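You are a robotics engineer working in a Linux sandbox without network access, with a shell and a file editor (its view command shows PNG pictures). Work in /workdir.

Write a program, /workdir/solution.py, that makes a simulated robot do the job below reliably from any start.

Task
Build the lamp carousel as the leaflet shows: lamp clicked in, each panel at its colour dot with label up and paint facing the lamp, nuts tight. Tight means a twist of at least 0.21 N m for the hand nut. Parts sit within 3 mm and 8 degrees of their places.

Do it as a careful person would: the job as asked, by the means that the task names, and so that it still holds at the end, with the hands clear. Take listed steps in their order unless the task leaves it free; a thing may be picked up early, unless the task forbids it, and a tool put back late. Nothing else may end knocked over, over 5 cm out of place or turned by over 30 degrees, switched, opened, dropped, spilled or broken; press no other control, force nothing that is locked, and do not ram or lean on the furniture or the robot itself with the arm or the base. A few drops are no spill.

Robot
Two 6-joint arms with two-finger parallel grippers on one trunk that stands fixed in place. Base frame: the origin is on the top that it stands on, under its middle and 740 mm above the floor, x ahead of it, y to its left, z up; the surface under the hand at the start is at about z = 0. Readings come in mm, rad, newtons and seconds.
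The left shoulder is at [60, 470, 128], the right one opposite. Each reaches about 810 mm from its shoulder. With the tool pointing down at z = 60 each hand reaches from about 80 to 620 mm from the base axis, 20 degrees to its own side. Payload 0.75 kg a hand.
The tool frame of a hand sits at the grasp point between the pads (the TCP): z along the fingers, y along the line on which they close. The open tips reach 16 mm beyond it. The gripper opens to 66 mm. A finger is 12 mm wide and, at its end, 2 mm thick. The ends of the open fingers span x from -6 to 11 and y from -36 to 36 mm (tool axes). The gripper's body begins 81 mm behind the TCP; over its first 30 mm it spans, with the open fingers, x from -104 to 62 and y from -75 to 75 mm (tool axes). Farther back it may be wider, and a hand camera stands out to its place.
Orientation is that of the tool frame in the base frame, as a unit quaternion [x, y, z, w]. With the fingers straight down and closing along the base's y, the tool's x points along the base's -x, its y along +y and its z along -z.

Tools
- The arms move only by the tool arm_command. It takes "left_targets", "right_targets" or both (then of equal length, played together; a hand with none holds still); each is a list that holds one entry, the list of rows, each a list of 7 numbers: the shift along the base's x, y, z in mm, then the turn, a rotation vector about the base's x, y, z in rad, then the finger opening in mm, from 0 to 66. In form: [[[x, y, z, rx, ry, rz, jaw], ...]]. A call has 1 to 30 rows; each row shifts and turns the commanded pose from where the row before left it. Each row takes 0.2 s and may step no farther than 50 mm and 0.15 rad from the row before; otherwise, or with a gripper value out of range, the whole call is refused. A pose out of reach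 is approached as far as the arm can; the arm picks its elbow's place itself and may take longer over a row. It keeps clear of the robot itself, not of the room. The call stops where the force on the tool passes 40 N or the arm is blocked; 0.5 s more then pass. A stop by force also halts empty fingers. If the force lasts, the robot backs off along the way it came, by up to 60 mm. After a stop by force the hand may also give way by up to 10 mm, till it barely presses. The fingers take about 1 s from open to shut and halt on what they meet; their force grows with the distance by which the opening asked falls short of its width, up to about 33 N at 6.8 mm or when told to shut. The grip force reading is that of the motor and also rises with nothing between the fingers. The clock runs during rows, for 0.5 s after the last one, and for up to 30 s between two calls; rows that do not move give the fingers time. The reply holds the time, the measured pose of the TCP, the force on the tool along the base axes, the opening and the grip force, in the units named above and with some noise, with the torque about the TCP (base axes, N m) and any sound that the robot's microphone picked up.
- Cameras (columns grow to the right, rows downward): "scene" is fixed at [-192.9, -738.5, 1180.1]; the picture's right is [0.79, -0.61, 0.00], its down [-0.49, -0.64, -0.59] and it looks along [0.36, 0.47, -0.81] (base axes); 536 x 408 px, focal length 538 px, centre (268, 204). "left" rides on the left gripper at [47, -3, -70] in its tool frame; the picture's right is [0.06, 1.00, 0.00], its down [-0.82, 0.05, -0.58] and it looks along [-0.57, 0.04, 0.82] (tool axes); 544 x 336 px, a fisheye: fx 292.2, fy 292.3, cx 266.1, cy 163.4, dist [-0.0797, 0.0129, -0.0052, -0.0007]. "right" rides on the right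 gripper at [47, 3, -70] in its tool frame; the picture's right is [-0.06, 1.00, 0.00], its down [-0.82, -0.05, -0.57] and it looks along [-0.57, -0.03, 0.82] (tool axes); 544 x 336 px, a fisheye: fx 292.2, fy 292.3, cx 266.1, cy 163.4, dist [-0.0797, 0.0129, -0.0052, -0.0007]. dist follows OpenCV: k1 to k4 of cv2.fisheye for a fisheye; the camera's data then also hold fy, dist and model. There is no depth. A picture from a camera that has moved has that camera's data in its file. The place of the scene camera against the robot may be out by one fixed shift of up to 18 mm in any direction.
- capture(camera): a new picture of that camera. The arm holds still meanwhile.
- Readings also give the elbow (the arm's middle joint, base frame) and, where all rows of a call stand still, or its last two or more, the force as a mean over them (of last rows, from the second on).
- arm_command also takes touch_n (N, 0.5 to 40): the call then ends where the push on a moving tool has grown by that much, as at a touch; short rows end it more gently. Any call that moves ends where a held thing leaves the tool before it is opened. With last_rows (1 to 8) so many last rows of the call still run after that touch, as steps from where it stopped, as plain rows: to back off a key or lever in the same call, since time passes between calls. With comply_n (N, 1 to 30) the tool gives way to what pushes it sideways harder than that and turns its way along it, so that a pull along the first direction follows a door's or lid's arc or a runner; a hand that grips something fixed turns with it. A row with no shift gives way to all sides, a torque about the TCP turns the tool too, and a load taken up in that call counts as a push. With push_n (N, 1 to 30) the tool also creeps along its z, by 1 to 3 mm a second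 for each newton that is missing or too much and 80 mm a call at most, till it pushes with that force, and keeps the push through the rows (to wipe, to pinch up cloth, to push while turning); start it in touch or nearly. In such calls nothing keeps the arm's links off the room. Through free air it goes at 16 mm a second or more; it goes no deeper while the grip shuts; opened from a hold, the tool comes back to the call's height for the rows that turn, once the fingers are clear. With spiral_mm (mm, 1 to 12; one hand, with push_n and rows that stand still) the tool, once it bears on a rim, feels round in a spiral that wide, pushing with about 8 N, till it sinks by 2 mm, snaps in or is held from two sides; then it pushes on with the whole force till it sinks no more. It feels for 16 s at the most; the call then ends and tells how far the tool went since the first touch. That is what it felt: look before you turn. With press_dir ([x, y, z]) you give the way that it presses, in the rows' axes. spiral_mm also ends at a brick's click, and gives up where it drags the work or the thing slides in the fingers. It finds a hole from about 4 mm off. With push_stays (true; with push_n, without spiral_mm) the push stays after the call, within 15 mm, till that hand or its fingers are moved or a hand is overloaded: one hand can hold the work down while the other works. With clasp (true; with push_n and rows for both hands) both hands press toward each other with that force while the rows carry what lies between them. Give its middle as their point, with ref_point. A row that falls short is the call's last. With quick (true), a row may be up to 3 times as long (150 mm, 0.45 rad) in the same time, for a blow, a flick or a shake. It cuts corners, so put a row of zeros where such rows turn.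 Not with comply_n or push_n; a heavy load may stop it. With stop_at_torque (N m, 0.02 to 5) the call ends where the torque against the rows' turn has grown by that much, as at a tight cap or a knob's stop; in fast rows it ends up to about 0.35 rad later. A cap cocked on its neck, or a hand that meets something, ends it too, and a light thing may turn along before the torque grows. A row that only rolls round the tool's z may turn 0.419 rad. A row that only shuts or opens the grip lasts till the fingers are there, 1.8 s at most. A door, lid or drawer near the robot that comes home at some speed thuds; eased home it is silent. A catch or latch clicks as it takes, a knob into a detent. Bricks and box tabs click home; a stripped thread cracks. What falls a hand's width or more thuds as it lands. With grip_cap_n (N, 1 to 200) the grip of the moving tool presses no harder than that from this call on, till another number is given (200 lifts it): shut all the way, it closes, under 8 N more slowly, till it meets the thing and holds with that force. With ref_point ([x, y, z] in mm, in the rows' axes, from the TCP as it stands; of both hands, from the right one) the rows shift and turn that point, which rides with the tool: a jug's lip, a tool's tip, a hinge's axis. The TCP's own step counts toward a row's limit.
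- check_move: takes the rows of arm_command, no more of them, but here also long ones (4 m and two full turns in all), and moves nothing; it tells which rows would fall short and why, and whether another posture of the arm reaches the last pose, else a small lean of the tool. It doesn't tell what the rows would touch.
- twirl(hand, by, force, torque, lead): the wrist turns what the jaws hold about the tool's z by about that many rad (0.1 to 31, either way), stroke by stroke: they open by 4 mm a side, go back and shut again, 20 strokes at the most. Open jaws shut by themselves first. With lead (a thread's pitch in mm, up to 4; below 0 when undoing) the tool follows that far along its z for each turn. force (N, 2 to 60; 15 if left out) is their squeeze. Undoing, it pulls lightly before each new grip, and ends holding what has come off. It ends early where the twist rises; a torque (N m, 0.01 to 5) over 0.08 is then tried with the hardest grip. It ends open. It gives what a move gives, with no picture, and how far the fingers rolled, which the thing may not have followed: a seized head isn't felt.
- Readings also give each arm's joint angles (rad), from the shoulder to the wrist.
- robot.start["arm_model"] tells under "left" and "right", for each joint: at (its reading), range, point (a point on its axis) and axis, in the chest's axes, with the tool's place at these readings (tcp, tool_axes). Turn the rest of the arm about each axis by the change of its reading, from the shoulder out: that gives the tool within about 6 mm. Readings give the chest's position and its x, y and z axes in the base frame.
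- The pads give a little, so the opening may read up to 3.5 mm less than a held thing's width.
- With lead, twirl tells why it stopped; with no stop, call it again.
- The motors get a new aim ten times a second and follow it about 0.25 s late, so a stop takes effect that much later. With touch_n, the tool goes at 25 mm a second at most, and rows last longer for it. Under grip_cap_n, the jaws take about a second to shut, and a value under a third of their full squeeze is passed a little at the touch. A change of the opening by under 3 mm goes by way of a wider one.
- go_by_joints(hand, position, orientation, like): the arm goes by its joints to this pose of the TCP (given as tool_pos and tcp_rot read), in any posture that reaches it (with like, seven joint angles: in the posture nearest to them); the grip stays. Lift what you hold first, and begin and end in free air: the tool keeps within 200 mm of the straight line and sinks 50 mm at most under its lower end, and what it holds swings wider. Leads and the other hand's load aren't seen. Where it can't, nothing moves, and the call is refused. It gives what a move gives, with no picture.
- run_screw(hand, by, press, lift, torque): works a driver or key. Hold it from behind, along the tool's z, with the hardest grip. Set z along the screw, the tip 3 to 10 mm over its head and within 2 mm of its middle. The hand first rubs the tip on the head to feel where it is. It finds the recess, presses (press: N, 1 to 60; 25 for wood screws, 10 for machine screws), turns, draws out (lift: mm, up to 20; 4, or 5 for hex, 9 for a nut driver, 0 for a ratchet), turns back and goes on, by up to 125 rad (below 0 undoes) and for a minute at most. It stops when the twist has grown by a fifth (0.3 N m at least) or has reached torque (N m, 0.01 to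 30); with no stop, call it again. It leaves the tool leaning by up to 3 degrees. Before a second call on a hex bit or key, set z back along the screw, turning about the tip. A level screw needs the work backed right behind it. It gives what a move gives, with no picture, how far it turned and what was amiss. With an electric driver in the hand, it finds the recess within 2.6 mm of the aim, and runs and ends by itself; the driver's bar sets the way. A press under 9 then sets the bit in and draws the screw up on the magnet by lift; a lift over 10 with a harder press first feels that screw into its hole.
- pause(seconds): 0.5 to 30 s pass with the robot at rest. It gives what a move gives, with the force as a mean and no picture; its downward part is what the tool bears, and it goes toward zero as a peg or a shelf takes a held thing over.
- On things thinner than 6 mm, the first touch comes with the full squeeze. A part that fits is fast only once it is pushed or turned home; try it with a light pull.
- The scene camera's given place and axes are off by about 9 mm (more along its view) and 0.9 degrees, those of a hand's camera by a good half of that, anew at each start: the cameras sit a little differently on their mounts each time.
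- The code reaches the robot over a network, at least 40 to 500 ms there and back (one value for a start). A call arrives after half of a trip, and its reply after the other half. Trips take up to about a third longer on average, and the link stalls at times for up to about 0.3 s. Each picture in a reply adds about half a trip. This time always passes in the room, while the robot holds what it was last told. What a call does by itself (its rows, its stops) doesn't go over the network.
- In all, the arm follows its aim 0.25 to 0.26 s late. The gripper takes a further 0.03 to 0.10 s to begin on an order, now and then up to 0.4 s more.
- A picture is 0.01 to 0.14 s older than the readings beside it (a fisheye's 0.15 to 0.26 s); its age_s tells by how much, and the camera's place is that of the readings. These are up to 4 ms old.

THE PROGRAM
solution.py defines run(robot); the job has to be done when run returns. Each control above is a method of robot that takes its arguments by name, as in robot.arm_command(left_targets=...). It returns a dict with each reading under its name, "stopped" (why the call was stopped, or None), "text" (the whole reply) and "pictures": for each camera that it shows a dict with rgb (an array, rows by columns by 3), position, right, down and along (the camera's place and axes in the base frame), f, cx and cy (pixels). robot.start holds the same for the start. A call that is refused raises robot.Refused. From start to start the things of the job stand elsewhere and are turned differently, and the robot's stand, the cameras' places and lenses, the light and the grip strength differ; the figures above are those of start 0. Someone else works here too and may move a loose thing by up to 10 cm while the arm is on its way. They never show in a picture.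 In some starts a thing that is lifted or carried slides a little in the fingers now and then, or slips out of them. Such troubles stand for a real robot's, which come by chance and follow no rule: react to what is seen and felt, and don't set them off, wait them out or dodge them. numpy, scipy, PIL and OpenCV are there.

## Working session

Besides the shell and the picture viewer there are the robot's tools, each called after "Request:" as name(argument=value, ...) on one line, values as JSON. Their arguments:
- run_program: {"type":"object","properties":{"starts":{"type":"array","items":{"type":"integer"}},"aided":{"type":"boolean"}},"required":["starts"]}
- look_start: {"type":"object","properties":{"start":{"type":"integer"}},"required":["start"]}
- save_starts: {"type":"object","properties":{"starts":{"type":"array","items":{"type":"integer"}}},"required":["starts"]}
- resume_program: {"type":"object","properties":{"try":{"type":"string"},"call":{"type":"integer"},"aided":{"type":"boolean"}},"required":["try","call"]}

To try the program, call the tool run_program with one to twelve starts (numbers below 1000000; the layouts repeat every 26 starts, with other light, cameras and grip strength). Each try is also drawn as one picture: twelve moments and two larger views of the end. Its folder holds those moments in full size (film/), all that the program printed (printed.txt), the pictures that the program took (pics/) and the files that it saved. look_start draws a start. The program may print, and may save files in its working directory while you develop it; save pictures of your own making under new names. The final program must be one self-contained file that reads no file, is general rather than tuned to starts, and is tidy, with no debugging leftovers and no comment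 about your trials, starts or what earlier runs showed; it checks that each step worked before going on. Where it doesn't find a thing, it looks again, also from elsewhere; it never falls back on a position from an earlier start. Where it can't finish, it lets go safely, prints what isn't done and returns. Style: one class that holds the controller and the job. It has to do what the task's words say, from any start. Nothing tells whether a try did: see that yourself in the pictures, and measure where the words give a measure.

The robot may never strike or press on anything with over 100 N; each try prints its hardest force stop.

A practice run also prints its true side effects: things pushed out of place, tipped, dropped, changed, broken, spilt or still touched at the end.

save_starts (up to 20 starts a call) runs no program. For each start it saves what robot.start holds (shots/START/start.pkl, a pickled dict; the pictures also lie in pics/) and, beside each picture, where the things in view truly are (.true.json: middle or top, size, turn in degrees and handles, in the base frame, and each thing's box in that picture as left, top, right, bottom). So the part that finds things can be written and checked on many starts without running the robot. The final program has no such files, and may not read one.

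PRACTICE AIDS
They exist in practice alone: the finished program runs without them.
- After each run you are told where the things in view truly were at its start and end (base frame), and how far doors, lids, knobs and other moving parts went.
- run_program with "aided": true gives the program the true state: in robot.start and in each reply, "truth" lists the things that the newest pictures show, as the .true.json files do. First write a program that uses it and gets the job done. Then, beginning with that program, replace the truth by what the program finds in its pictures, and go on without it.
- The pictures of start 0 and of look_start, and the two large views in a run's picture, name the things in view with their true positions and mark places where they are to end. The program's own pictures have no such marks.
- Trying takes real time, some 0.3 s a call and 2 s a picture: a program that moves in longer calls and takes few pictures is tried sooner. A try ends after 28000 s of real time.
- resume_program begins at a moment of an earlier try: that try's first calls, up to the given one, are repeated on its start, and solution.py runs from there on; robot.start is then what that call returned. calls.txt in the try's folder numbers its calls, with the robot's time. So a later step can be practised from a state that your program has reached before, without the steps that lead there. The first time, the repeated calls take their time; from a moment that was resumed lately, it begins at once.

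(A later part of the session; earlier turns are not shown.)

Request:
run_program(starts=[327,3,285], aided=true)

```text
start 327: the program ran to its end; ended at 64 s after 33 calls; force stops 0; side effects: xen nut2 is still touched; picture: runs/042_start327/film.png
truly, at the start (base frame, mm): carousel base middle [346.0, -65.0, 77.0], turned 172.0 degrees; red exposure panel middle [295.0, 198.0, 68.0], turned -96.0 degrees; yellow exposure panel middle [226.0, 267.0, 68.0], turned -96.0 degrees; blue exposure panel middle [213.0, 144.0, 68.0], turned -96.0 degrees; orange exposure panel middle [289.0, 136.0, 68.0], turned -96.0 degrees; green exposure panel middle [224.0, 205.0, 68.0], turned -96.0 degrees; purple exposure panel middle [301.0, 259.0, 68.0], turned -96.0 degrees; narrow filter tube middle [221.0, -449.0, 57.0], turned -77.0 degrees; wide filter tube middle [248.0, -379.0, 57.0], turned 96.0 degrees; filter lid middle [444.0, -342.0, 9.0], turned 32.0 degrees; spacer tube middle [335.0, -332.0, 67.0], turned -76.0 degrees; spacer tube middle [347.0, -382.0, 67.0], turned -76.0 degrees; spacer tube middle [359.0, -433.0, 67.0], turned -76.0 degrees; top ring middle [496.0, 228.0, 17.0], turned -95.0 degrees; xenon lamp middle [323.0, -281.0, 69.0], turned -76.0 degrees; hand nut middle [258.0, -234.0, 8.0], turned 83.0 degrees
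truly, at the end (base frame, mm): carousel base middle [346.0, -65.0, 77.0], turned 172.0 degrees; red exposure panel middle [295.0, 198.0, 68.0], turned -96.0 degrees; yellow exposure panel middle [226.0, 267.0, 68.0], turned -96.0 degrees; blue exposure panel middle [213.0, 144.0, 68.0], turned -96.0 degrees; orange exposure panel middle [289.0, 136.0, 68.0], turned -96.0 degrees; green exposure panel middle [224.0, 205.0, 68.0], turned -96.0 degrees; purple exposure panel middle [301.0, 259.0, 68.0], turned -96.0 degrees; narrow filter tube middle [221.0, -449.0, 57.0], turned -77.0 degrees; wide filter tube middle [248.0, -379.0, 57.0], turned 96.0 degrees; filter lid middle [444.0, -342.0, 9.0], turned 32.0 degrees; spacer tube middle [335.0, -332.0, 67.0], turned -76.0 degrees; spacer tube middle [347.0, -382.0, 67.0], turned -76.0 degrees; spacer tube middle [359.0, -433.0, 67.0], turned -76.0 degrees; top ring middle [496.0, 228.0, 17.0], turned -95.0 degrees; xenon lamp middle [323.0, -281.0, 69.0], turned -76.0 degrees; hand nut middle [258.0, -234.0, 8.0], turned 83.0 degrees
grip 0.0049 [-1.   3.9 11. ] true [-0.8  3.1 10.7] w 26.1
FAILED RuntimeError('the right arm has no free way')
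left to do ['lamp', 'narrow tube', 'wide tube', 'lid', 'blue panel', 'yellow panel', 'red panel', 'orange panel', 'green panel', 'purple panel', 'spacer', 'spacer', 'spacer', 'ring', 'nut', 'nut', 'nut', 'last look'] calls 33 cpu 6

start 3: the program ran to its end; ended at 95 s after 46 calls; force stops 0; side effects: none; picture: runs/042_start3/film.png
truly, at the start (base frame, mm): carousel base middle [270.0, -21.0, 77.0], turned -91.0 degrees; red exposure panel middle [227.0, 266.0, 68.0], turned -100.0 degrees; yellow exposure panel middle [163.0, 340.0, 68.0], turned -100.0 degrees; orange exposure panel middle [216.0, 205.0, 68.0], turned -100.0 degrees; green exposure panel middle [156.0, 279.0, 68.0], turned -100.0 degrees; purple exposure panel middle [237.0, 327.0, 68.0], turned -100.0 degrees; narrow filter tube middle [423.0, -118.0, 57.0], turned -43.0 degrees; wide filter tube middle [306.0, -277.0, 57.0], turned 88.0 degrees; filter lid middle [225.0, -426.0, 9.0], turned -52.0 degrees; spacer tube middle [388.0, -235.0, 67.0], turned -92.0 degrees; spacer tube middle [387.0, -287.0, 67.0], turned -92.0 degrees; spacer tube middle [385.0, -339.0, 67.0], turned -92.0 degrees; top ring middle [427.0, 294.0, 17.0], turned -94.0 degrees; xenon lamp middle [390.0, -183.0, 69.0], turned -92.0 degrees; hand nut middle [103.0, -131.0, 8.0], turned 21.0 degrees; hand nut middle [66.0, -242.0, 8.0], turned 174.0 degrees
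truly, at the end (base frame, mm): carousel base middle [270.0, -21.0, 77.0], turned -91.0 degrees; red exposure panel middle [227.0, 266.0, 68.0], turned -100.0 degrees; yellow exposure panel middle [163.0, 340.0, 68.0], turned -100.0 degrees; blue exposure panel middle [141.0, 218.0, 68.0], turned -100.0 degrees; orange exposure panel middle [216.0, 205.0, 68.0], turned -100.0 degrees; green exposure panel middle [156.0, 279.0, 68.0], turned -100.0 degrees; purple exposure panel middle [237.0, 327.0, 68.0], turned -100.0 degrees; narrow filter tube middle [423.0, -118.0, 57.0], turned -43.0 degrees; wide filter tube middle [306.0, -277.0, 57.0], turned 88.0 degrees; filter lid middle [225.0, -426.0, 9.0], turned -52.0 degrees; spacer tube middle [388.0, -235.0, 67.0], turned -92.0 degrees; spacer tube middle [387.0, -287.0, 67.0], turned -92.0 degrees; spacer tube middle [385.0, -339.0, 67.0], turned -92.0 degrees; top ring middle [427.0, 294.0, 17.0], turned -94.0 degrees; xenon lamp middle [390.0, -183.0, 69.0], turned -92.0 degrees; hand nut middle [103.0, -131.0, 8.0], turned 21.0 degrees
grip 0.0066 [ 0.  4. 11.] true [-0.   4.3 10.5] w 26.8
FAILED RuntimeError("the nut hasn't stayed in place")
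left to do ['lamp', 'narrow tube', 'wide tube', 'lid', 'blue panel', 'yellow panel', 'red panel', 'orange panel', 'green panel', 'purple panel', 'spacer', 'spacer', 'spacer', 'ring', 'nut', 'nut', 'nut', 'last look'] calls 46 cpu 7

start 285: the program ran to its end; ended at 106 s after 46 calls; force stops 0; side effects: none; picture: runs/042_start285/film.png
truly, at the start (base frame, mm): carousel base middle [308.0, 32.0, 77.0], turned 90.0 degrees; red exposure panel middle [229.0, 298.0, 68.0], turned -73.0 degrees; yellow exposure panel middle [138.0, 336.0, 68.0], turned -73.0 degrees; blue exposure panel middle [174.0, 217.0, 68.0], turned -73.0 degrees; orange exposure panel middle [247.0, 239.0, 68.0], turned -73.0 degrees; green exposure panel middle [160.0, 278.0, 68.0], turned -73.0 degrees; purple exposure panel middle [211.0, 358.0, 68.0], turned -73.0 degrees; narrow filter tube middle [83.0, 60.0, 57.0], turned 116.0 degrees; wide filter tube middle [171.0, -191.0, 57.0], turned -90.0 degrees; filter lid middle [384.0, -132.0, 9.0], turned -130.0 degrees; spacer tube middle [268.0, -186.0, 67.0], turned -84.0 degrees; spacer tube middle [274.0, -238.0, 67.0], turned -84.0 degrees; spacer tube middle [280.0, -290.0, 67.0], turned -84.0 degrees; top ring middle [428.0, 341.0, 17.0], turned -95.0 degrees; xenon lamp middle [263.0, -134.0, 69.0], turned -84.0 degrees; hand nut middle [163.0, -43.0, 8.0], turned 157.0 degrees
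truly, at the end (base frame, mm): carousel base middle [308.0, 32.0, 77.0], turned 90.0 degrees; red exposure panel middle [229.0, 298.0, 68.0], turned -73.0 degrees; yellow exposure panel middle [138.0, 336.0, 68.0], turned -73.0 degrees; blue exposure panel middle [174.0, 217.0, 68.0], turned -73.0 degrees; orange exposure panel middle [247.0, 239.0, 68.0], turned -73.0 degrees; green exposure panel middle [160.0, 278.0, 68.0], turned -73.0 degrees; purple exposure panel middle [211.0, 358.0, 68.0], turned -73.0 degrees; narrow filter tube middle [83.0, 60.0, 57.0], turned 116.0 degrees; wide filter tube middle [171.0, -191.0, 57.0], turned -90.0 degrees; filter lid middle [384.0, -132.0, 9.0], turned -130.0 degrees; spacer tube middle [268.0, -186.0, 67.0], turned -84.0 degrees; spacer tube middle [274.0, -238.0, 67.0], turned -84.0 degrees; spacer tube middle [280.0, -290.0, 67.0], turned -84.0 degrees; top ring middle [428.0, 341.0, 17.0], turned -95.0 degrees; xenon lamp middle [263.0, -134.0, 69.0], turned -84.0 degrees; hand nut middle [163.0, -43.0, 8.0], turned 157.0 degrees
grip 0.0077 [-1.   3.9 11. ] true [-1.2  4.4 10.4] w 27.1
at [  64.6 -355.9   -1.2] aim [  64. -355.    0.] call 46
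FAILED RuntimeError('no grip brings the nut to its place')
left to do ['lamp', 'narrow tube', 'wide tube', 'lid', 'blue panel', 'yellow panel', 'red panel', 'orange panel', 'green panel', 'purple panel', 'spacer', 'spacer', 'spacer', 'ring', 'nut', 'nut', 'nut', 'last look'] calls 46 cpu 7
```

```bash
cd /workdir; for s in 3 285 327; do echo == $s; grep -v '^  File\|^    \|^Trace' runs/042_start$s/dev.txt | tail -26 | cut -c1-200; ls runs/042_start$s/ov | tail -5; done; cat tools/st.py; cat tools/mont.py
```

```text
== 3
[32 76s cpu6] slide r [-1.1 -4.6 -6.1] miss [ 0.4  0.2 -0.3]
[33 77s cpu6] jaw r 0.0 -> 26.8 32.8
[34 79s cpu6] slide r [ 1.5  4.9 21. ] miss [-1.  -0.7 -0.8]
[35 79s cpu6]   r sees nut n35 sh0.95 sur1.5 [ 0.1 -0.4  0.3] [-0.7 -0.4 -0. ] sg [0.3 1.4 1.7] [0.7 0.6 6. ]
[36 81s cpu6] travel r [  64. -343.   38.] q [ 1.57 -0.01  2.46  0.02  1.31  0.02] miss [-2.7 -3.8 -2.7] [ 0.5 -0.7 -0. ] 
[37 81s cpu6]   r sees nut n34 sh0.85 sur1.1 [ 0.  -0.2  0.1] [-0.4 -0.1 -0.1] sg [0.2 0.3 1.4] [0.5 0.6 0.3]
[38 82s cpu6] slide r [ -3.8  -4.2 -12.4] miss [-1.8 -2.5 -0.7]
[38 82s cpu6] lower 9 [-1.79 -2.46  8.25  0.54 -0.18  0.06] [0.0, 0.7, 1.1]
[39 84s cpu6] slide r [ 1.8  2.5 -4.2] miss [-1.2 -2.9 -1.2]
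[39 84s cpu6] lower 4 [-1.21 -2.9   2.8  -0.39 -0.21  0.18] [-1.1, -2.9, 0.1]
[40 85s cpu6] slide r [ 1.2  2.8 -2.8] miss [-1.2 -1.4 -0.1]
[40 85s cpu6] lower 0 [-1.16 -1.46 -0.14 -0.23 -0.2   0.19] [-1.4, -2.3, 4.7]
[41 86s cpu6] jaw r 36.0 -> 36.0 0.0
[42 87s cpu6] slide r [-0.1 21.1 27.9] miss [ 0.  -1.9 -0.1]
[43 87s cpu6]   r no view of base
[43 87s cpu6]   r sees nut n60 sh0.17 sur6.0 [-3.8  5.2 -0.4] [ 0.   0.  -1.2] sg [2.6 2.6 1.2] [ 0.2  0.2 11.5]
[43 87s cpu6]   r sees nut n60 sh0.29 sur3.9 [ 0.4  3.1 -4.2] [-1.6 -1.1 13.3] sg [2.6 2.6 1.2] [ 0.2  0.2 11.5]
[44 93s cpu7] travel r [  40. -291.  186.] q [ 1.56 -0.65  2.29  0.16  1.42  2.03] miss [ 0.1  0.7 -1. ] [-0.  -0.1  0.2] 
[45 95s cpu7] jaw r 66.0 -> 66.1 0.1
[46 95s cpu7]   r sees right n104 sh0.69 sur0.6 [-0.1 -0.   0. ] [-0.  0.  0.] sg [0.1 0.1 0.2] [0.1 0.1 0.1]
[46 95s cpu7]   r sees base n152 sh0.87 sur1.5 [-0.8  0.9  1. ] [ 0.1 -0.  -0.1] sg [1.7 1.7 1.8] [0.2 0.2 0.2]
[46 95s cpu7]   r sees nut n60 sh0.36 sur7.6 [-2.9  6.  -0.6] [ 0.1 -0.  -2.6] sg [2.5 2.4 1. ] [ 0.1  0.2 11.5]
[46 95s cpu7]   r sees nut n60 sh0.40 sur4.4 [-1.4  4.2 -7.1] [-0.1 -1.7 -4.7] sg [2.5 2.4 1. ] [ 0.1  0.2 11.5]
[46 95s cpu7] Traceback (most recent call last):
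RuntimeError: the nut hasn't stayed in place

0029.jpg
0035.jpg
0037.jpg
0043.jpg
0046.jpg
== 285
[32 84s cpu7] slide r [  5.3 -12.5 -19.1] miss [ 0.2 -0.1  0.9]
[33 85s cpu7] slide r [  2.7  -7.3 -13.6] miss [ 1.  -0.5  0.2]
[34 86s cpu7] slide r [ 0.4 -3.  -6.1] miss [-0.7  0.1 -0.5]
[35 88s cpu7] jaw r 0.0 -> 27.1 31.8
[36 89s cpu7] slide r [-1.6  4.2 21. ] miss [ 0.  -0.3  1.2]
[37 89s cpu7]   r sees nut n37 sh0.99 sur0.1 [ 0.1 -0.4  0.1] [ 0.1 -0.1  0.2] sg [0.5 1.3 1.6] [0.7 0.7 6. ]
[38 92s cpu7] travel r [  64. -344.   39.] q [ 1.55 -0.07  2.5  -0.03  1.26  0.  ] miss [-1.5 -0.5 -0.9] [ 0.  -0.  -0.2] 
[39 92s cpu7]   r sees nut n37 sh0.88 sur0.1 [ 0.  -0.1  0.1] [-0.  -0.1  0. ] sg [0.3 0.3 1.3] [0.7 0.6 0.2]
[40 94s cpu7] slide r [ -0.3  -1.9 -11.8] miss [ 0.4  0.2 -0. ]
[40 94s cpu7] lower 9 [0.29 0.28 8.95 0.7  0.27 0.23] [-0.1, -0.1, 1.2]
[41 95s cpu7] slide r [-0.4 -0.1 -5. ] miss [ 0.4 -0.5  0.7]
[41 95s cpu7] lower 4 [ 0.46 -0.3   4.67  0.63  0.14  0.17] [-0.6, 0.7, 1.5]
[42 96s cpu7] slide r [-0.4  0.5 -4.7] miss [ 0.2 -0.4  0.1]
[42 96s cpu7] lower 0 [ 0.3  -0.2   0.07  0.64  0.08  0.01] [-0.4, 1.4, 3.0]
[43 98s cpu7] jaw r 36.0 -> 35.9 0.1
[44 100s cpu7] slide r [ 0.  18.1 29.9] miss [ 0.6 -0.4  0.6]
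[45 100s cpu7]   r no view of base
[45 100s cpu7]   r sees nut n48 sh0.19 sur8.8 [-5.6  5.4 -0.4] [0.  0.  2.3] sg [2.7 2.6 1.1] [ 0.2  0.2 11.5]
[45 100s cpu7]   r sees nut n48 sh0.67 sur2.5 [ 1.1 -0.9 -1.3] [-0.9 -2.4 -0.3] sg [2.7 2.6 1.1] [ 0.2  0.2 11.5]
[45 100s cpu7] left 0 [ 0.79 -0.62 -1.24 -0.88 -2.39 -0.29]
[45 100s cpu7] TRUE nut [([163.0, -43.0, 8.0], 157.0, 0)] est [  64.6 -355.9   -1.2]
[46 105s cpu7] travel r [ 250. -370.  290.] q [ 0.5  -0.45  1.81 -0.02  1.76  0.02] miss [ 0.9 -0.4  0.3] [ 0.2 -0.2  0.2] 
[46 105s cpu7] === nut left merit 0.0 lean 0 final [-1.  0. 11.]
[46 105s cpu7] Traceback (most recent call last):
RuntimeError: no grip brings the nut to its place

0028.jpg
0031.jpg
0037.jpg
0039.jpg
0045.jpg
== 327
[22 47s cpu6]   l no view of nut
[22 47s cpu6]   l sees nut n71 sh0.97 sur1.6 [-0.8  4.2 -1.8] [ 0.1 -0.  -7.6] sg [4.8 4.5 2.3] [ 0.2  0.2 14.3]
[22 47s cpu6]   l no view of nut
[22 47s cpu6]   l no view of nut
[22 47s cpu6]   r sees nut n60 sh0.96 sur14.8 [ 1.2 -4.6 -0.6] [-0.1 -0.  -8.4] sg [2.5 3.4 1.2] [0.2 0.2 2.4]
[22 47s cpu6]   r sees nut n48 sh0.99 sur11.1 [ 0.4 -1.3 -0. ] [-0.1 -0.  -3.6] sg [1.8 1.9 1. ] [0.2 0.2 1.1]
[22 47s cpu6]   r no view of nut
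[22 47s cpu6]   r sees nut n60 sh0.98 sur0.9 [ 0.3 -0.4 -0.1] [-0.  -0.  -0.6] sg [1.7 1.8 1.2] [0.2 0.2 0.7]
[22 47s cpu6] confirm nut .Y..YY.Y
[22 47s cpu6] paints [[0.0, 0.0, 0.0, 0.16, 0.01, 0.03], [0.96, 1.15, 0.7, 0.51, 0.76, 0.9]] [2 5 4 1 3 0] [ 4.  2.  0. 20.  1.  4.]
[22 47s cpu6] === nut right merit 0.005 lean 38 final [-1.04  3.86 11.  ]
[23 56s cpu6] travel r [  81. -248.   53.] q [ 1.49  0.22  2.09 -0.04  1.49  0.02] miss [-0.2  0.1 -0.6] [ 0.  -0.1  0.2] 
[24 56s cpu6]   r sees nut n60 sh0.90 sur12.1 [ 0.6 -1.4 -0.1] [-0.  -0.1 -2.1] sg [1.4 1.8 1.3] [0.2 0.2 0.6]
[25 57s cpu6] travel r [  83. -248.   53.] q [ 1.48  0.22  2.09 -0.03  1.49  0.03] miss [-0.8  0.2 -0.7] [ 0.2 -0.2 -0.1] 
[26 57s cpu6]   r sees nut n60 sh0.89 sur0.9 [ 0.1 -0.1 -0.4] [ 0.  -0.  -0.3] sg [0.3 0.5 1.1] [0.2 0.2 0.3]
[27 58s cpu6] slide r [ -1.9 -14.7 -18.3] miss [-0.  -0.5  0.6]
[28 60s cpu6] slide r [ -1.1  -8.6 -12.5] miss [ 0.  -0.1 -0.2]
[29 61s cpu6] slide r [-0.6 -4.2 -5.3] miss [0.1 0.5 0.3]
[30 62s cpu6] jaw r 0.0 -> 26.1 33.0
[31 63s cpu6] slide r [ 0.6  5.  21. ] miss [ 0.5 -2.5  0.2]
[32 64s cpu6] slide r [-0.5  2.5 -0.2] miss [ 0.3 -0.9 -0. ]
[33 64s cpu6]   r sees nut n35 sh0.96 sur1.1 [-0.3  0.6 -0.2] [ 0.1  0.6 -0.7] sg [0.5 1.4 1.6] [0.7 0.7 6. ]
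[33 64s cpu6] travel r [  61. -345.   38.] q [ 1.47  0.2   2.2  -0.02  1.41  0.04] miss [-51.2 -38.3 -38.3] [-14.5   1.2  18. ] NO WAY
[33 64s cpu6] Traceback (most recent call last):
RuntimeError: the right arm has no free way

0019.jpg
0021.jpg
0024.jpg
0026.jpg
0033.jpg
import os; os.environ['OMP_NUM_THREADS']='1'
from rect import *
from mont import mont
Dev.files=False
def load(run,n,see=()):
    st,name,pic=pickle.load(open(f'/workdir/runs/{run}/st/{n:04d}.pkl','rb'))
    b=Dev.__new__(Dev); b.__dict__.update(st); b.out=None; b.shot=None; b.robot=Record(n=n,t=0)
    s=b.prepare(b.arms[name],pic)
    for t in see: b.see(s,eval('b.'+t))
    return b,s
def log(run): return pickle.load(open(f'/workdir/runs/{run}/log.pkl','rb'))
import sys,cv2,numpy as np
def mont(files,out,cols=3,scale=1.0,rot=False,labels=None):
    ims=[cv2.imread(f) if isinstance(f,str) else f for f in files]
    if rot: ims=[cv2.rotate(i,cv2.ROTATE_180) for i in ims]
    ims=[cv2.resize(i,None,fx=scale,fy=scale,interpolation=cv2.INTER_CUBIC if scale>1 else cv2.INTER_AREA) for i in ims]
    h=max(i.shape[0] for i in ims); w=max(i.shape[1] for i in ims)
    rows=(len(ims)+cols-1)//cols
    M=np.zeros((rows*h,cols*w,3),np.uint8)
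    for k,i in enumerate(ims):
        r,c=divmod(k,cols); M[r*h:r*h+i.shape[0],c*w:c*w+i.shape[1]]=i
        lab=labels[k] if labels else (files[k][-28:] if isinstance(files[k],str) else str(k))
        cv2.putText(M,lab,(c*w+4,r*h+14),cv2.FONT_HERSHEY_SIMPLEX,0.45,(0,0,0),3)
        cv2.putText(M,lab,(c*w+4,r*h+14),cv2.FONT_HERSHEY_SIMPLEX,0.45,(0,255,255),1)
    cv2.imwrite(out,M)
if __name__=='__main__':
    out=sys.argv[1]; cols=int(sys.argv[2]); scale=float(sys.argv[3]); rot=sys.argv[4]=='1'
    mont(sys.argv[5:],out,cols,scale,rot)
```

```bash
cd /workdir; python3 tools/mont.py tmp/m.png 2 0.8 0 runs/042_start3/ov/0043.jpg runs/042_start3/ov/0046.jpg runs/042_start285/ov/0039.jpg runs/042_start285/ov/0045.jpg; cat src/b_vision.py
```

```text
# ---------------------------------------------------------------- pictures

# A cue is a mix of red, green and blue that is higher on a thing than beside it. An edge names two; either may show.
CUES = {
    "light": lambda r, g, b: (r + g + b) / 3,
    "dark": lambda r, g, b: -(r + g + b) / 3,
    "warm": lambda r, g, b: 0.7 * (r - b),
    "blue": lambda r, g, b: b - (r + g) / 2,
    "red": lambda r, g, b: 0.7 * (r - g),
    "not mat": lambda r, g, b: r - 2 * g + b,
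    "glassy": lambda r, g, b: -6 * np.hypot(r - g + 25, b - g - 22),
    "vivid": lambda *rgb: np.ptp(rgb, 0),
    "dull": lambda *rgb: -np.ptp(rgb, 0),
}
EITHER = ("light", "dark")
# A tint is a colour against the mat's, in logarithms: lightness, red against green, blue against green.
MAT, GREY = np.array([136., 168., 146.]), np.array([0.18, 0.11])
TINTS = {"mat": ((-0.5, 0.15), (-0.05, 0.06), (-0.04, 0.03)), "black": ((-3, -0.45), (0.08, 0.25), (0.02, 0.18)),
         "white": ((-0.05, 1), (0.14, 0.3), (0, 0.16)), "glassy": ((-0.35, -0.08), (-0.08, 0.06), (0.07, 0.16)),
         "amber": ((-0.9, -0.2), (0.15, 0.6), (-0.9, -0.22)), "blue": ((-1.1, -0.35), (-0.4, -0.1), (0.45, 0.8)),
         "red": ((-0.6, 0), (0.8, 1.5), (0, 0.25)), "pale": ((-0.45, 1), (0.09, 0.32), (-0.03, 0.2))}
HUES = {"yellow": -78, "blue": 117, "orange": -44, "green": -147, "purple": 60, "red": -4}


def edge_points(points, along, outward, cue):
    """Rows of a point, the way of its edge, the way off the thing, and two cues."""
    cues = [list(CUES).index(name) for name in ((cue, cue) if isinstance(cue, str) else cue)]
    return np.hstack([np.broadcast_to(part, (len(points), np.shape(part)[-1]))
                      for part in (points, along, outward, cues)])


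def line(start, end, outward, cue, count, trim=0.06):
    start, way = np.array(start, float), np.subtract(end, start)
    return edge_points(start + np.linspace(trim, 1 - trim, count)[:, None] * way, unit(way), np.array(outward), cue)


def rim(radius, height, cue, count, centre=(0, 0)):
    """A level circle with the thing inside it, or with a negative radius the edge of a hole."""
    outward = spin(2, np.arange(count) * 2 * np.pi / count)[:, :3, 0]
    return edge_points(np.r_[centre, height] + radius * outward, np.cross(Z, outward), outward, cue)


def facing(edges, eye):
    """Which of the edges have their outward side turned to the eye."""
    return ((eye - edges[:, :3]) * edges[:, 6:9]).sum(1) > 0


def flanks(eye, radius, bottom, top, cue, count):
    """The two sides of an upright cylinder's outline."""
    if length(eye[:2]) < 1.05 * radius:
        return np.zeros((0, 11))
    turn = np.arccos(radius / length(eye[:2]))
    ways = [spin(2, heading(eye) + side * turn)[:3, 0] for side in (-1, 1)]
    return np.vstack([line(radius * way + bottom * Z, radius * way + top * Z, way, cue, count) for way in ways])


def end_arc(eye, radius, height, up, cue, count):
    """The part of a cylinder's top (up = 1) or bottom (up = -1) rim that belongs to its outline."""
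    edges = rim(radius, height, cue, count)
    edges = edges[facing(edges, eye) != (up * (eye[2] - height) > 0)]
    edges[:, 6:9] += up * Z
    return edges


def drum_outline(eye, radius, bottom, top, cue, around, along):
    return np.vstack([flanks(eye, radius, bottom, top, cue, along), end_arc(eye, radius, top, 1, cue, around),
                      end_arc(eye, radius, bottom, -1, cue, around)])


def box_outline(eye, solid, cue, spacing, creases=False):
    local, axes, out = apply(inverse(solid.frame), eye), np.eye(3), []
    for k, a, b in product(range(3), (-1, 1), (-1, 1)):
        i, j = (k + 1) % 3, (k + 2) % 3
        if 0 < int(a * local[i] > solid.half[i]) + (b * local[j] > solid.half[j]) < 2 + creases:
            outward, along = a * axes[i] + b * axes[j], axes[k] * solid.half[k]
            middle, count = outward * solid.half, int(2 * solid.half[k] / spacing) + 2
            out.append(line(middle - along, middle + along, outward, cue, count, 0.6 / count))
    return moved(solid.frame, np.vstack(out + [np.zeros((0, 11))]))


def moved(frame, edges):
    turn = frame[:3, :3].T
    return np.hstack([apply(frame, edges[:, :3]), edges[:, 3:6] @ turn, edges[:, 6:9] @ turn, edges[:, 9:]])


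def project(lens, points):
    """Pixels of points that are given in a fisheye camera's frame."""
    aside = np.maximum(np.hypot(points[..., 0], points[..., 1]), 1e-9)
    angle = np.arctan2(aside, points[..., 2])
    scale = angle * np.polyval([*lens["dist"][::-1], 1], np.minimum(angle, 1.3) ** 2) / aside
    return points[..., :2] * scale[..., None] * (lens["f"], lens["fy"]) + (lens["cx"], lens["cy"])


def pixel_rays(lens, pixels):
    aside = (pixels - (lens["cx"], lens["cy"])) / (lens["f"], lens["fy"]) + 1e-9
    angle = length(aside)
    for _ in range(3):
        angle = length(aside) / np.polyval([*lens["dist"][::-1], 1], angle ** 2)
    return np.c_[unit(aside) * np.sin(angle)[:, None], np.cos(angle)]


def mat_colour(rgb, otherwise):
    red, green, blue = rgb.transpose(2, 0, 1).astype(float)
    low, high = np.maximum(1.12 * red, 1.02 * blue), np.minimum(1.45 * red, 1.35 * blue)
    mat = rgb[(green > low) & (green < high) & (green > 80)]
    return np.median(mat, 0) if len(mat) > 4000 else otherwise


def tints_of(rgb):
    red, green, blue = (np.log((rgb[..., k] / float(MAT[k]) + 0.08) / 1.08) for k in range(3))
    return np.array([(red + green + blue) / 3, red - green, blue - green])


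def likeness(tints, name):
    return np.exp(-sum(((tint - np.clip(tint, *limits)) / soft) ** 2
                       for tint, limits, soft in zip(tints, TINTS[name], (0.1, 0.04, 0.03))))


def paint_likeness(tints, name):
    colour = np.stack(tints[1:], -1) - GREY
    miss = wrapped(heading(colour) - HUES.get(name.split()[0], 0) * DEG)
    return np.exp(-(miss / 0.4) ** 4) * np.clip((length(colour) - 0.25) / 0.12, 0, 1)


def develop(picture, mat):
    """A picture, balanced on the mat's colour, and the part of it that is of use."""
    rgb = cv2.GaussianBlur((picture["rgb"] * MAT / mat).astype(np.float32), (0, 0), 0.6)
    rows, columns = np.indices(rgb.shape[:2])
    free = np.hypot(columns - picture["cx"], rows - picture["cy"]) < 278
    free[:3] = free[-3:] = free[:, :3] = free[:, -3:] = False
    return Record(lens=picture, rgb=rgb, free=free)


def sample(image, pixels):
    return cv2.remap(image, pixels.astype(np.float32), None, cv2.INTER_LINEAR, borderMode=cv2.BORDER_REPLICATE)


def gradient(plane, blur):
    soft = cv2.GaussianBlur(plane, (0, 0), blur) * (blur / 50)
    return np.dstack([cv2.Sobel(soft, -1, 1, 0), cv2.Sobel(soft, -1, 0, 1)]).view(np.complex64)[..., 0]


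def in_view(shot, pixels):
    column, row = (np.clip(pixels[..., k] + 0.5, 0, size - 1).astype(int)
                   for k, size in enumerate(shot.free.shape[::-1]))
    return shot.free[row, column]


def edge_geometry(shot, edges, frame):
    """The pixels of edge points, their outward normals there, and how the pixels move with a twist of the thing."""
    points = apply(frame, edges[:, :3])
    pixels = project(shot.lens, points)
    slope = np.stack([(project(shot.lens, points + 0.05 * axis) - pixels) / 0.05 for axis in frame[:3, :3].T], -1)
    along = unit((slope @ edges[:, 3:6, None])[..., 0])
    normals = along[:, ::-1] * (1, -1)
    normals *= np.where(((slope @ edges[:, 6:9, None])[..., 0] * normals).sum(1) < 0, -1, 1)[:, None]
    return pixels, normals, np.concatenate([slope, np.cross(edges[:, None, :3], slope)], 2)


def edge_offsets(shot, edges, pixels, normals, reach):
    """How far along its normal the best edge lies from each point, and how strong it is."""
    steps = np.arange(-reach - 1, reach + 1.1, 0.5)
    spots = pixels[:, None] + steps[:, None] * normals[:, None]
    colours = sum(sample(shot.rgb, spots + aside * normals[:, None, ::-1] * (1, -1)) for aside in (-1, 0, 1)) / 3
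    profiles, each = np.array([cue(*cv2.split(colours)) for cue in CUES.values()]), np.arange(len(edges))
    profiles = profiles[edges[:, 9:].T.astype(int), each]
    fall, steps = (profiles[..., :-2] - profiles[..., 2:]).max(0), steps[1:-1]
    peaks = (fall[:, 1:-1] >= fall[:, 2:]) & (fall[:, 1:-1] > fall[:, :-2])
    worth = peaks * np.sqrt(np.maximum(fall[:, 1:-1], 0)) * np.exp(-0.5 * (steps[1:-1] / reach) ** 2)
    best = worth.argmax(1) + 1
    before, peak, after = (fall[each, best + k] for k in (-1, 0, 1))
    offsets = steps[best] + np.clip(0.25 * (before - after) / np.minimum(before - 2 * peak + after, -1e-6), -0.5, 0.5)
    return offsets, np.clip((peak - 2.5) / 5, 0, 1) * (worth.max(1) > 0)


def rough_matches(shot, edges, frame, prior, rng):
    """A few likely twists of a thing, found by trying many that the prior allows."""
    edges = edges[np.unique(np.linspace(0, len(edges) - 1, 130).astype(int))]
    pixels, normals, slope = edge_geometry(shot, edges, frame)
    root = np.linalg.cholesky(prior)
    slope = (slope @ root).reshape(-1, 6)
    metric = slope.T @ slope / len(edges)
    scatter = np.sqrt(np.trace(metric))
    if scatter < 1:
        return [np.zeros(6)]
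    height, width = shot.free.shape
    used, cues = np.unique(edges[:, 9:].T.astype(int), return_inverse=True)
    planes = [list(CUES.values())[cue](*cv2.split(shot.rgb)) for cue in used]
    gradients = {blur: np.array([gradient(plane, blur) for plane in planes]) for blur in (2.2, 1.0)}
    inward = -(normals[:, 0] - 1j * normals[:, 1]).astype(np.complex64)
    tries = rng.normal(size=(int(np.clip(25 * scatter ** 2, 400, 5000)), 6)) * 1.3
    stages = ((2.2, 3.0), (2.2, 2.0), (2.2, 1.2), (1.0, 0.8), (1.0, 0.5), (1.0, 0))
    for blur, step in stages[0 if scatter > 4 else 2:]:
        column, row = (np.clip(pixels[:, k] + 0.5 + tries @ slope[k::2].T, 0, size - 1).astype(int)
                       for k, size in enumerate((width, height)))
        answer = np.maximum(*[(gradients[blur][cue, row, column] * inward).real for cue in cues.reshape(2, -1)])
        score = 60 * (answer / (1 + abs(answer)) * shot.free[row, column]).mean(1) - 0.5 * (tries ** 2).sum(1)
        tries, kept = tries[np.argsort(-score)], []
        while len(tries) and len(kept) < (12 if step > 1 else 4):
            kept.append(tries[0])
            apart = tries - tries[0]
            tries = tries[(apart @ metric * apart).sum(1) > max(step, 1.3) ** 2]
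        if step:
            jitter = np.linalg.cholesky(np.linalg.inv(metric / step ** 2 + 3 * np.eye(6)))
            around = np.repeat(kept, 600 // len(kept), 0)
            tries = np.vstack([kept, around + rng.normal(size=around.shape) @ jitter.T * 0.7])
    return [root @ twist for twist in kept[:3]]


def edge_news(slope, normals, weight, offsets):
    """What offsets of edge points tell about a twist. Blur and light shift whole outlines, which is allowed for."""
    angle = heading(normals)
    bias = np.c_[1.5 + 0 * angle, 0.25 * np.stack([wave(k * angle) for wave in (np.cos, np.sin) for k in (1, 2)], 1)]
    both = np.c_[(normals[:, None] @ slope)[:, 0], offsets, bias]
    sums = both.T @ (both * weight[:, None]) * min(1, 6 / np.sqrt(len(both))) / 0.35 ** 2
    taken = np.linalg.solve(sums[7:, 7:] + np.eye(5), sums[7:, :7])
    sums = sums[:7, :7] - sums[:7, 7:] @ taken
    return sums[:6, :6], sums[:6, 6], both[:, :7] - bias @ taken


def fine_match(shot, edges, frame, prior, twist, reaches):
    """The twist that lays the edges best on the picture, what the picture says about it, and the share that fits."""
    belief = np.linalg.inv(prior)
    for reach in reaches:
        pixels, normals, slope = edge_geometry(shot, edges, frame @ from_twist(twist))
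        offsets, strength = edge_offsets(shot, edges, pixels, normals, reach)
        strength, miss = strength * in_view(shot, pixels), offsets
        for _ in range(3):
            news, pull, rest = edge_news(slope, normals, strength / (1 + (miss / (0.4 * reach)) ** 2) ** 2, offsets)
            step = np.linalg.solve(news + belief, pull - belief @ twist)
            miss = rest @ np.r_[-step, 1]
        twist = twist + step
    fits, surprise = strength * np.exp(-(miss / 1.1) ** 4), twist @ belief @ twist
    return Record(twist=twist, news=news, fits=fits, share=fits.mean(), surprise=surprise,
                  score=60 * fits.mean() - 0.5 * surprise)
```

View /workdir/tmp/m.png

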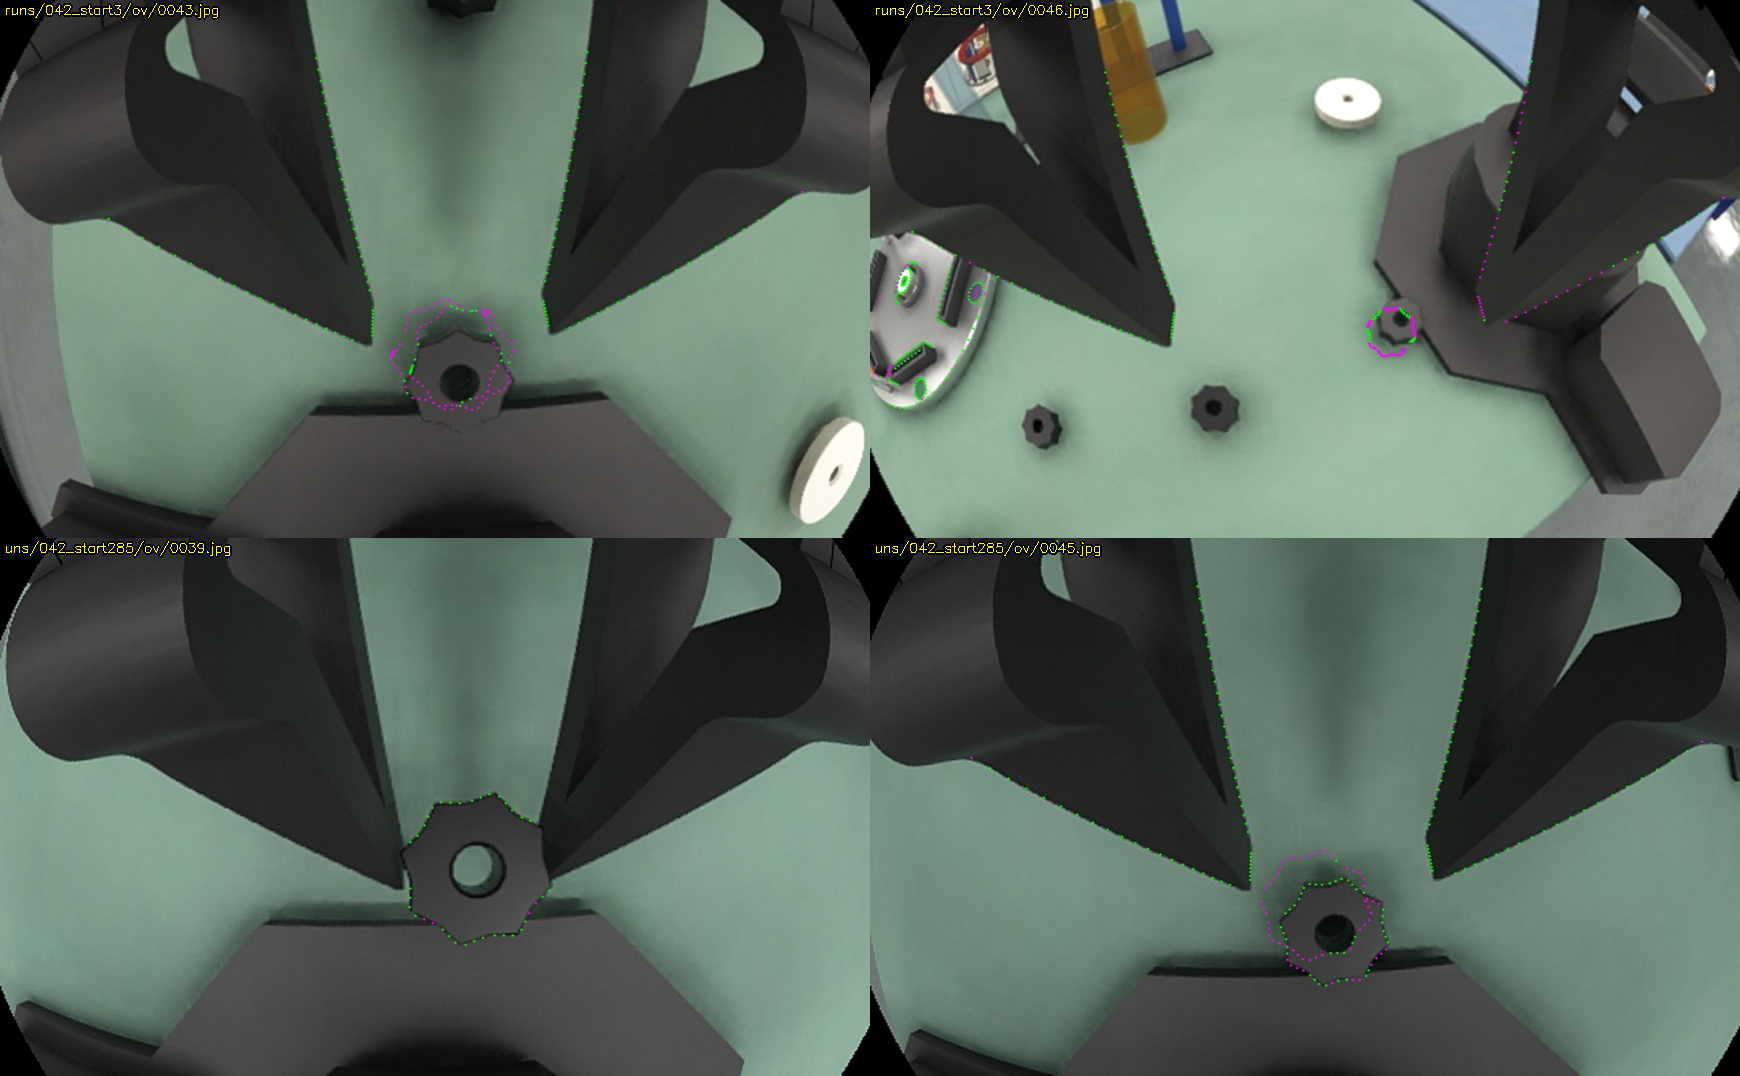

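```bash
cd /workdir; cat src/f_survey.py | sed -n 1,175p; cat tools/ed.py
```

```text
    # ------------------------------------------------------------ finding things

    def review(self, shots):
        """Goes through earlier pictures, with the arms believed to stand as they stood then."""
        now = Record(joints=[arm.joints for arm in self.arms.values()])
        for shot in [*shots, now]:
            for arm, joints in zip(self.arms.values(), shot.joints):
                self.set_joints(arm, joints)
            if shot is not now:
                yield shot

    def camera_of(self, shot):
        return chain(shot.arm.name, shot.joints[shot.arm is self.right], shot.arm.errors)[-1] @ shot.arm.camera.local

    def family(self, thing):
        """A thing and all that rides with it."""
        return [thing] + [rider for each in self.things if each.parent is thing for rider in self.family(each)]

    def tints_at(self, shots, points, grow=1.0):
        """The mean tint at each point over the pictures that show it; grey where none does."""
        total, count, solids = np.zeros((len(points), 3)), 1e-6, self.solids(self.arms.values(), cameras=True)
        for shot in shots:
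            camera = self.camera_of(shot)
            pixels = project(shot.lens, apply(inverse(camera), points))
            seen = (in_view(shot, pixels) & ~hidden(camera[:3, 3], points, solids, grow))[:, None]
            total += seen * (tints_of(sample(shot.rgb, pixels[None])[0]).T - (0, *GREY))
            count += seen
        return total / count + (0, *GREY)

    def scan(self, shots, marks, turns, middle, reach, solids=()):
        """Tries a thing in these turns over a patch of table, outside the solids. Returns the best score and pose."""
        groups = [(tint, np.round(apply(turns, points) / CELL).astype(int)) for tint, points in marks]
        pad = max(abs(cells[..., :2]).max() for _, cells in groups)
        rows, columns = 2 * (np.array(reach) // CELL).astype(int) + 1
        xs, ys = np.indices((rows + 2 * pad, columns + 2 * pad)) - pad
        grid = np.r_[middle[:2], 0] + CELL * np.dstack([xs - rows // 2, ys - columns // 2, 0 * xs])
        planes = {tint: [likeness(tints_of(shot.rgb), tint) for shot in shots] for tint, _ in marks}

        @lru_cache(maxsize=None)
        def layer(tint, level):
            """For each cell at one height: the tint's likeness summed over the pictures, plus i times their number."""
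            total = np.zeros(grid.shape[:2], np.complex64)
            for shot, plane in zip(shots, planes[tint]):
                camera, points = self.camera_of(shot), grid + level * CELL * Z
                pixels, coarse = project(shot.lens, apply(inverse(camera), points)), points[2::4, 2::4]
                clear = ~hidden(camera[:3, 3], coarse.reshape(-1, 3), solids, 3).reshape(coarse.shape[:2])
                seen = in_view(shot, pixels) * cv2.resize(clear.astype(np.float32), grid.shape[1::-1])
                total += seen * (sample(plane, pixels) + 1j)
            return total

        def window(plane, x, y):
            return plane[pad + x:pad + x + rows, pad + y:pad + y + columns]

        places = window(grid, 0, 0)
        free, best = clearance(places[:, :, None] + 13 * Z, 0, solids) > 12, (-1, None)
        bare = np.float32(clearance(grid[:, :, None] + 3 * Z, 0, solids, 3) > 0)
        for k, turn in enumerate(turns):
            score = free * (sum(window(bare, x, y) for x, y, _ in groups[0][1][k]) / len(marks[0][1])) ** 3
            for tint, cells in groups:
                total = sum(window(layer(tint, z), x, y) for x, y, z in cells[k])
                score *= (total.real / (total.imag + 0.15 * len(cells[k]))) ** (1 / len(groups))
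            if score.max() > best[0]:
                best = score.max(), pose(place=places.reshape(-1, 3)[score.argmax()]) @ turn
        return best

    def spot(self, shots, kind, middle=TABLE[0], reach=TABLE[1], skip=(), ruled_out=()):
        """Where a thing of this kind stands clear of all others, or None."""
        marks, angles = MARKS[kind]
        turns = shift(0, 0, 14 * (kind == "ring")) @ spin(2, np.arange(*angles) * DEG)
        taken = [*ROBOT_SOLIDS, *ruled_out, *self.solids((*skip, *self.arms.values()), cameras=True)]
        score, frame = self.scan(shots, marks, turns, middle, reach, taken)
        self.note("spot", kind, round(score, 2), frame[:3, 3].round(), round(heading(frame[:3, 0]) / DEG))
        return frame if score > 0.42 else None

    def turned_to_dots(self, shot, frame):
        """The base's pose, from one that is right but for sixths of a turn; None if the dots don't tell."""
        dots = apply(frame, np.array([apply(slot, DOT) for slot in SLOTS.values()]))
        tints = self.tints_at([shot], (dots[:, None] + circles((0.1, 4), [0], 6)).reshape(-1, 3), -9).reshape(6, -1, 3)
        colours, hues = (tints[..., 1:] - GREY).mean(1), np.array(list(HUES.values())) * DEG
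        misses = wrapped(heading(colours) - np.array([np.roll(hues, k) for k in range(6)]))
        fits = np.exp(-(misses / 0.45) ** 2) @ np.minimum(length(colours) / 0.15, 1)
        self.note("dots", fits.round(1))
        return frame @ spin(2, fits.argmax() * 60 * DEG) if fits.max() > np.sort(fits)[-2] + 1.3 else None

    def find_base(self, shots):
        """Finds the base in each picture on its own, which also shows how the arms truly stand."""
        found = False
        for shot in self.review(shots):
            frame = self.spot([shot], "base", *((self.base.local[:3, 3], (90, 90)) if found else TABLE), self.things)
            frame = None if frame is None else self.turned_to_dots(shot, frame)
            if frame is not None:
                if not found:
                    self.base = self.base or self.add("base", frame, np.zeros(6))
                    self.assume(self.base, None, frame, (60, 60, 0.02, 1e-4, 1e-4, 0.2))
                twist = to_twist(inverse(self.base.local) @ frame)
                self.constrain(self.base, shot.arm.camera, twist, np.eye(6)[[0, 1, 5]], (5, 5, 0.05))
                found = self.see(shot, self.base, 0.55) or found
        return found

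    def confirm(self, shots, thing):
        """Takes in what the pictures show of a thing.

        Returns how many bear it out: 0 if too many don't, None if none could.
        """
        verdicts = [self.see(shot, thing, 0.6 if thing.kind == "nut" else 0.5) for shot in self.review(shots)]
        self.note("confirm", thing.name, "".join({True: "Y", False: "n", None: "."}[each] for each in verdicts))
        ayes, noes = verdicts.count(True), verdicts.count(False)
        return ayes * (ayes > noes / 2) if ayes + noes else None

    def make_sure(self, shots, thing):
        """Tells whether a thing is where it is believed to be. Where few pictures show it, free hands take new ones."""
        count = self.confirm(shots, thing)
        if count in (None, 1, 2) and not (self.left.held or self.right.held):
            shots += self.views_of(thing, apply(self.frame(thing), MIDDLE.get(thing.kind, 10) * Z), 2, 300, 400)
            count = self.confirm(shots[-2:], thing)
        return bool(count)

    def find(self, shots, kind, known=None):
        """Looks for a thing that stands on the table, a new one unless one is given. Tells whether it was found."""
        thing = known or self.add(kind, shift(0, 0, -500), np.zeros(6))
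        before, ruled_out = (thing.parent, thing.local), []
        for _ in range(3):
            frame = self.spot(shots, kind, *TABLE, self.family(thing) + [self.stand] * (kind == "ring"), ruled_out)
            if frame is None:
                break
            if known and kind == "panel rack":
                frame = frame @ spin(2, np.pi * (frame[:3, 0] @ before[1][:3, 0] < 0))
            turn = {"nut": 0.25, "panel rack": 0.05, "lamp rack": 0.04}.get(kind, 1e-4)
            self.assume(thing, None, frame, (4, 4, 0.02, 1e-4, 1e-4, turn))
            if kind not in EDGES or self.make_sure(shots, thing):
                if kind == "ring":
                    self.find_holes(shots, thing)
                    self.find_stand(shots, thing)
                thing.seat = seat_on(None, thing.local, 0)
                return True
            ruled_out += placed(frame, [drum(8, 0, 20)])
        self.assume(thing, *before, (2, 2, 0.02, 1e-4, 1e-4, 0.02))
        if not known:
            self.things.remove(thing)
        return False

    def find_holes(self, shots, ring):
        """Turns the ring to where its holes show."""
        angles, dents = np.arange(0, 360, 1.5) * DEG, 0
        for shot in shots:
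            tints = self.tints_at([shot], apply(self.frame(ring), ROD_CIRCLE * spin(2, angles)[:, :3, 0] + 6 * Z), -2)
            before, after = np.roll(tints, 4, 0), np.roll(tints, -4, 0)
            dent = np.minimum(length(tints - before), length(tints - after)) - length(before - after)
            dents += (np.clip(dent, 0, 0.4) * (np.minimum(before, after)[:, 1] > 0.7)).reshape(3, -1).sum(0)
        dents = dents + 0.7 * (np.roll(dents, 1) + np.roll(dents, -1))
        self.note("holes", dents.argmax() * 1.5, np.sort(dents)[[-1, -3, -6, -10]])
        self.turn_over(ring, spin(2, angles[dents.argmax()] - 30 * DEG))
        self.loosen(ring, spread(1, 1, 0, 0, 0, 0.02))
        self.confirm(shots, ring)

    def find_stand(self, shots, ring):
        frame = self.spot(shots, "ring stand", ring.local[:3, 3], (4, 4), self.things)
        if frame is not None:
            self.stand = self.stand or self.add("ring stand", frame, np.zeros(6))
            self.stand.local = frame

    def overlook(self, views):
        """Pictures of the table from the free hands, high above it."""
        shots = []
        for arm in self.arms.values():
            self.park(arm)
        for arm in self.arms.values():
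            for x, y, yaw, lean in views:
                tool = shift(x, arm.side * y, 330) @ pointing(-arm.side * yaw * DEG, lean * DEG)
                if arm.held is None and self.visit(arm, tool):
                    shots.append(self.snap(arm))
            self.park(arm)
        return shots

A,B,C,D,E_,F,G,XD=['/workdir/src/'+f for f in 'a_geom.py b_vision.py c_parts.py d_core.py e_hands.py f_survey.py g_job.py x_dev.py'.split()]
def sub(path,a,b,n=1):
    s=open(path).read(); assert s.count(a)==n,(path,a,s.count(a)); open(path,'w').write(s.replace(a,b))
def between(path,a,b,new):
    s=open(path).read(); assert s.count(a)==1,(path,a,s.count(a)); i=s.index(a); j=s.index(b,i) if b else len(s); open(path,'w').write(s[:i]+new+s[j:])
GF='/workdir/src/g_fallen.py'
```

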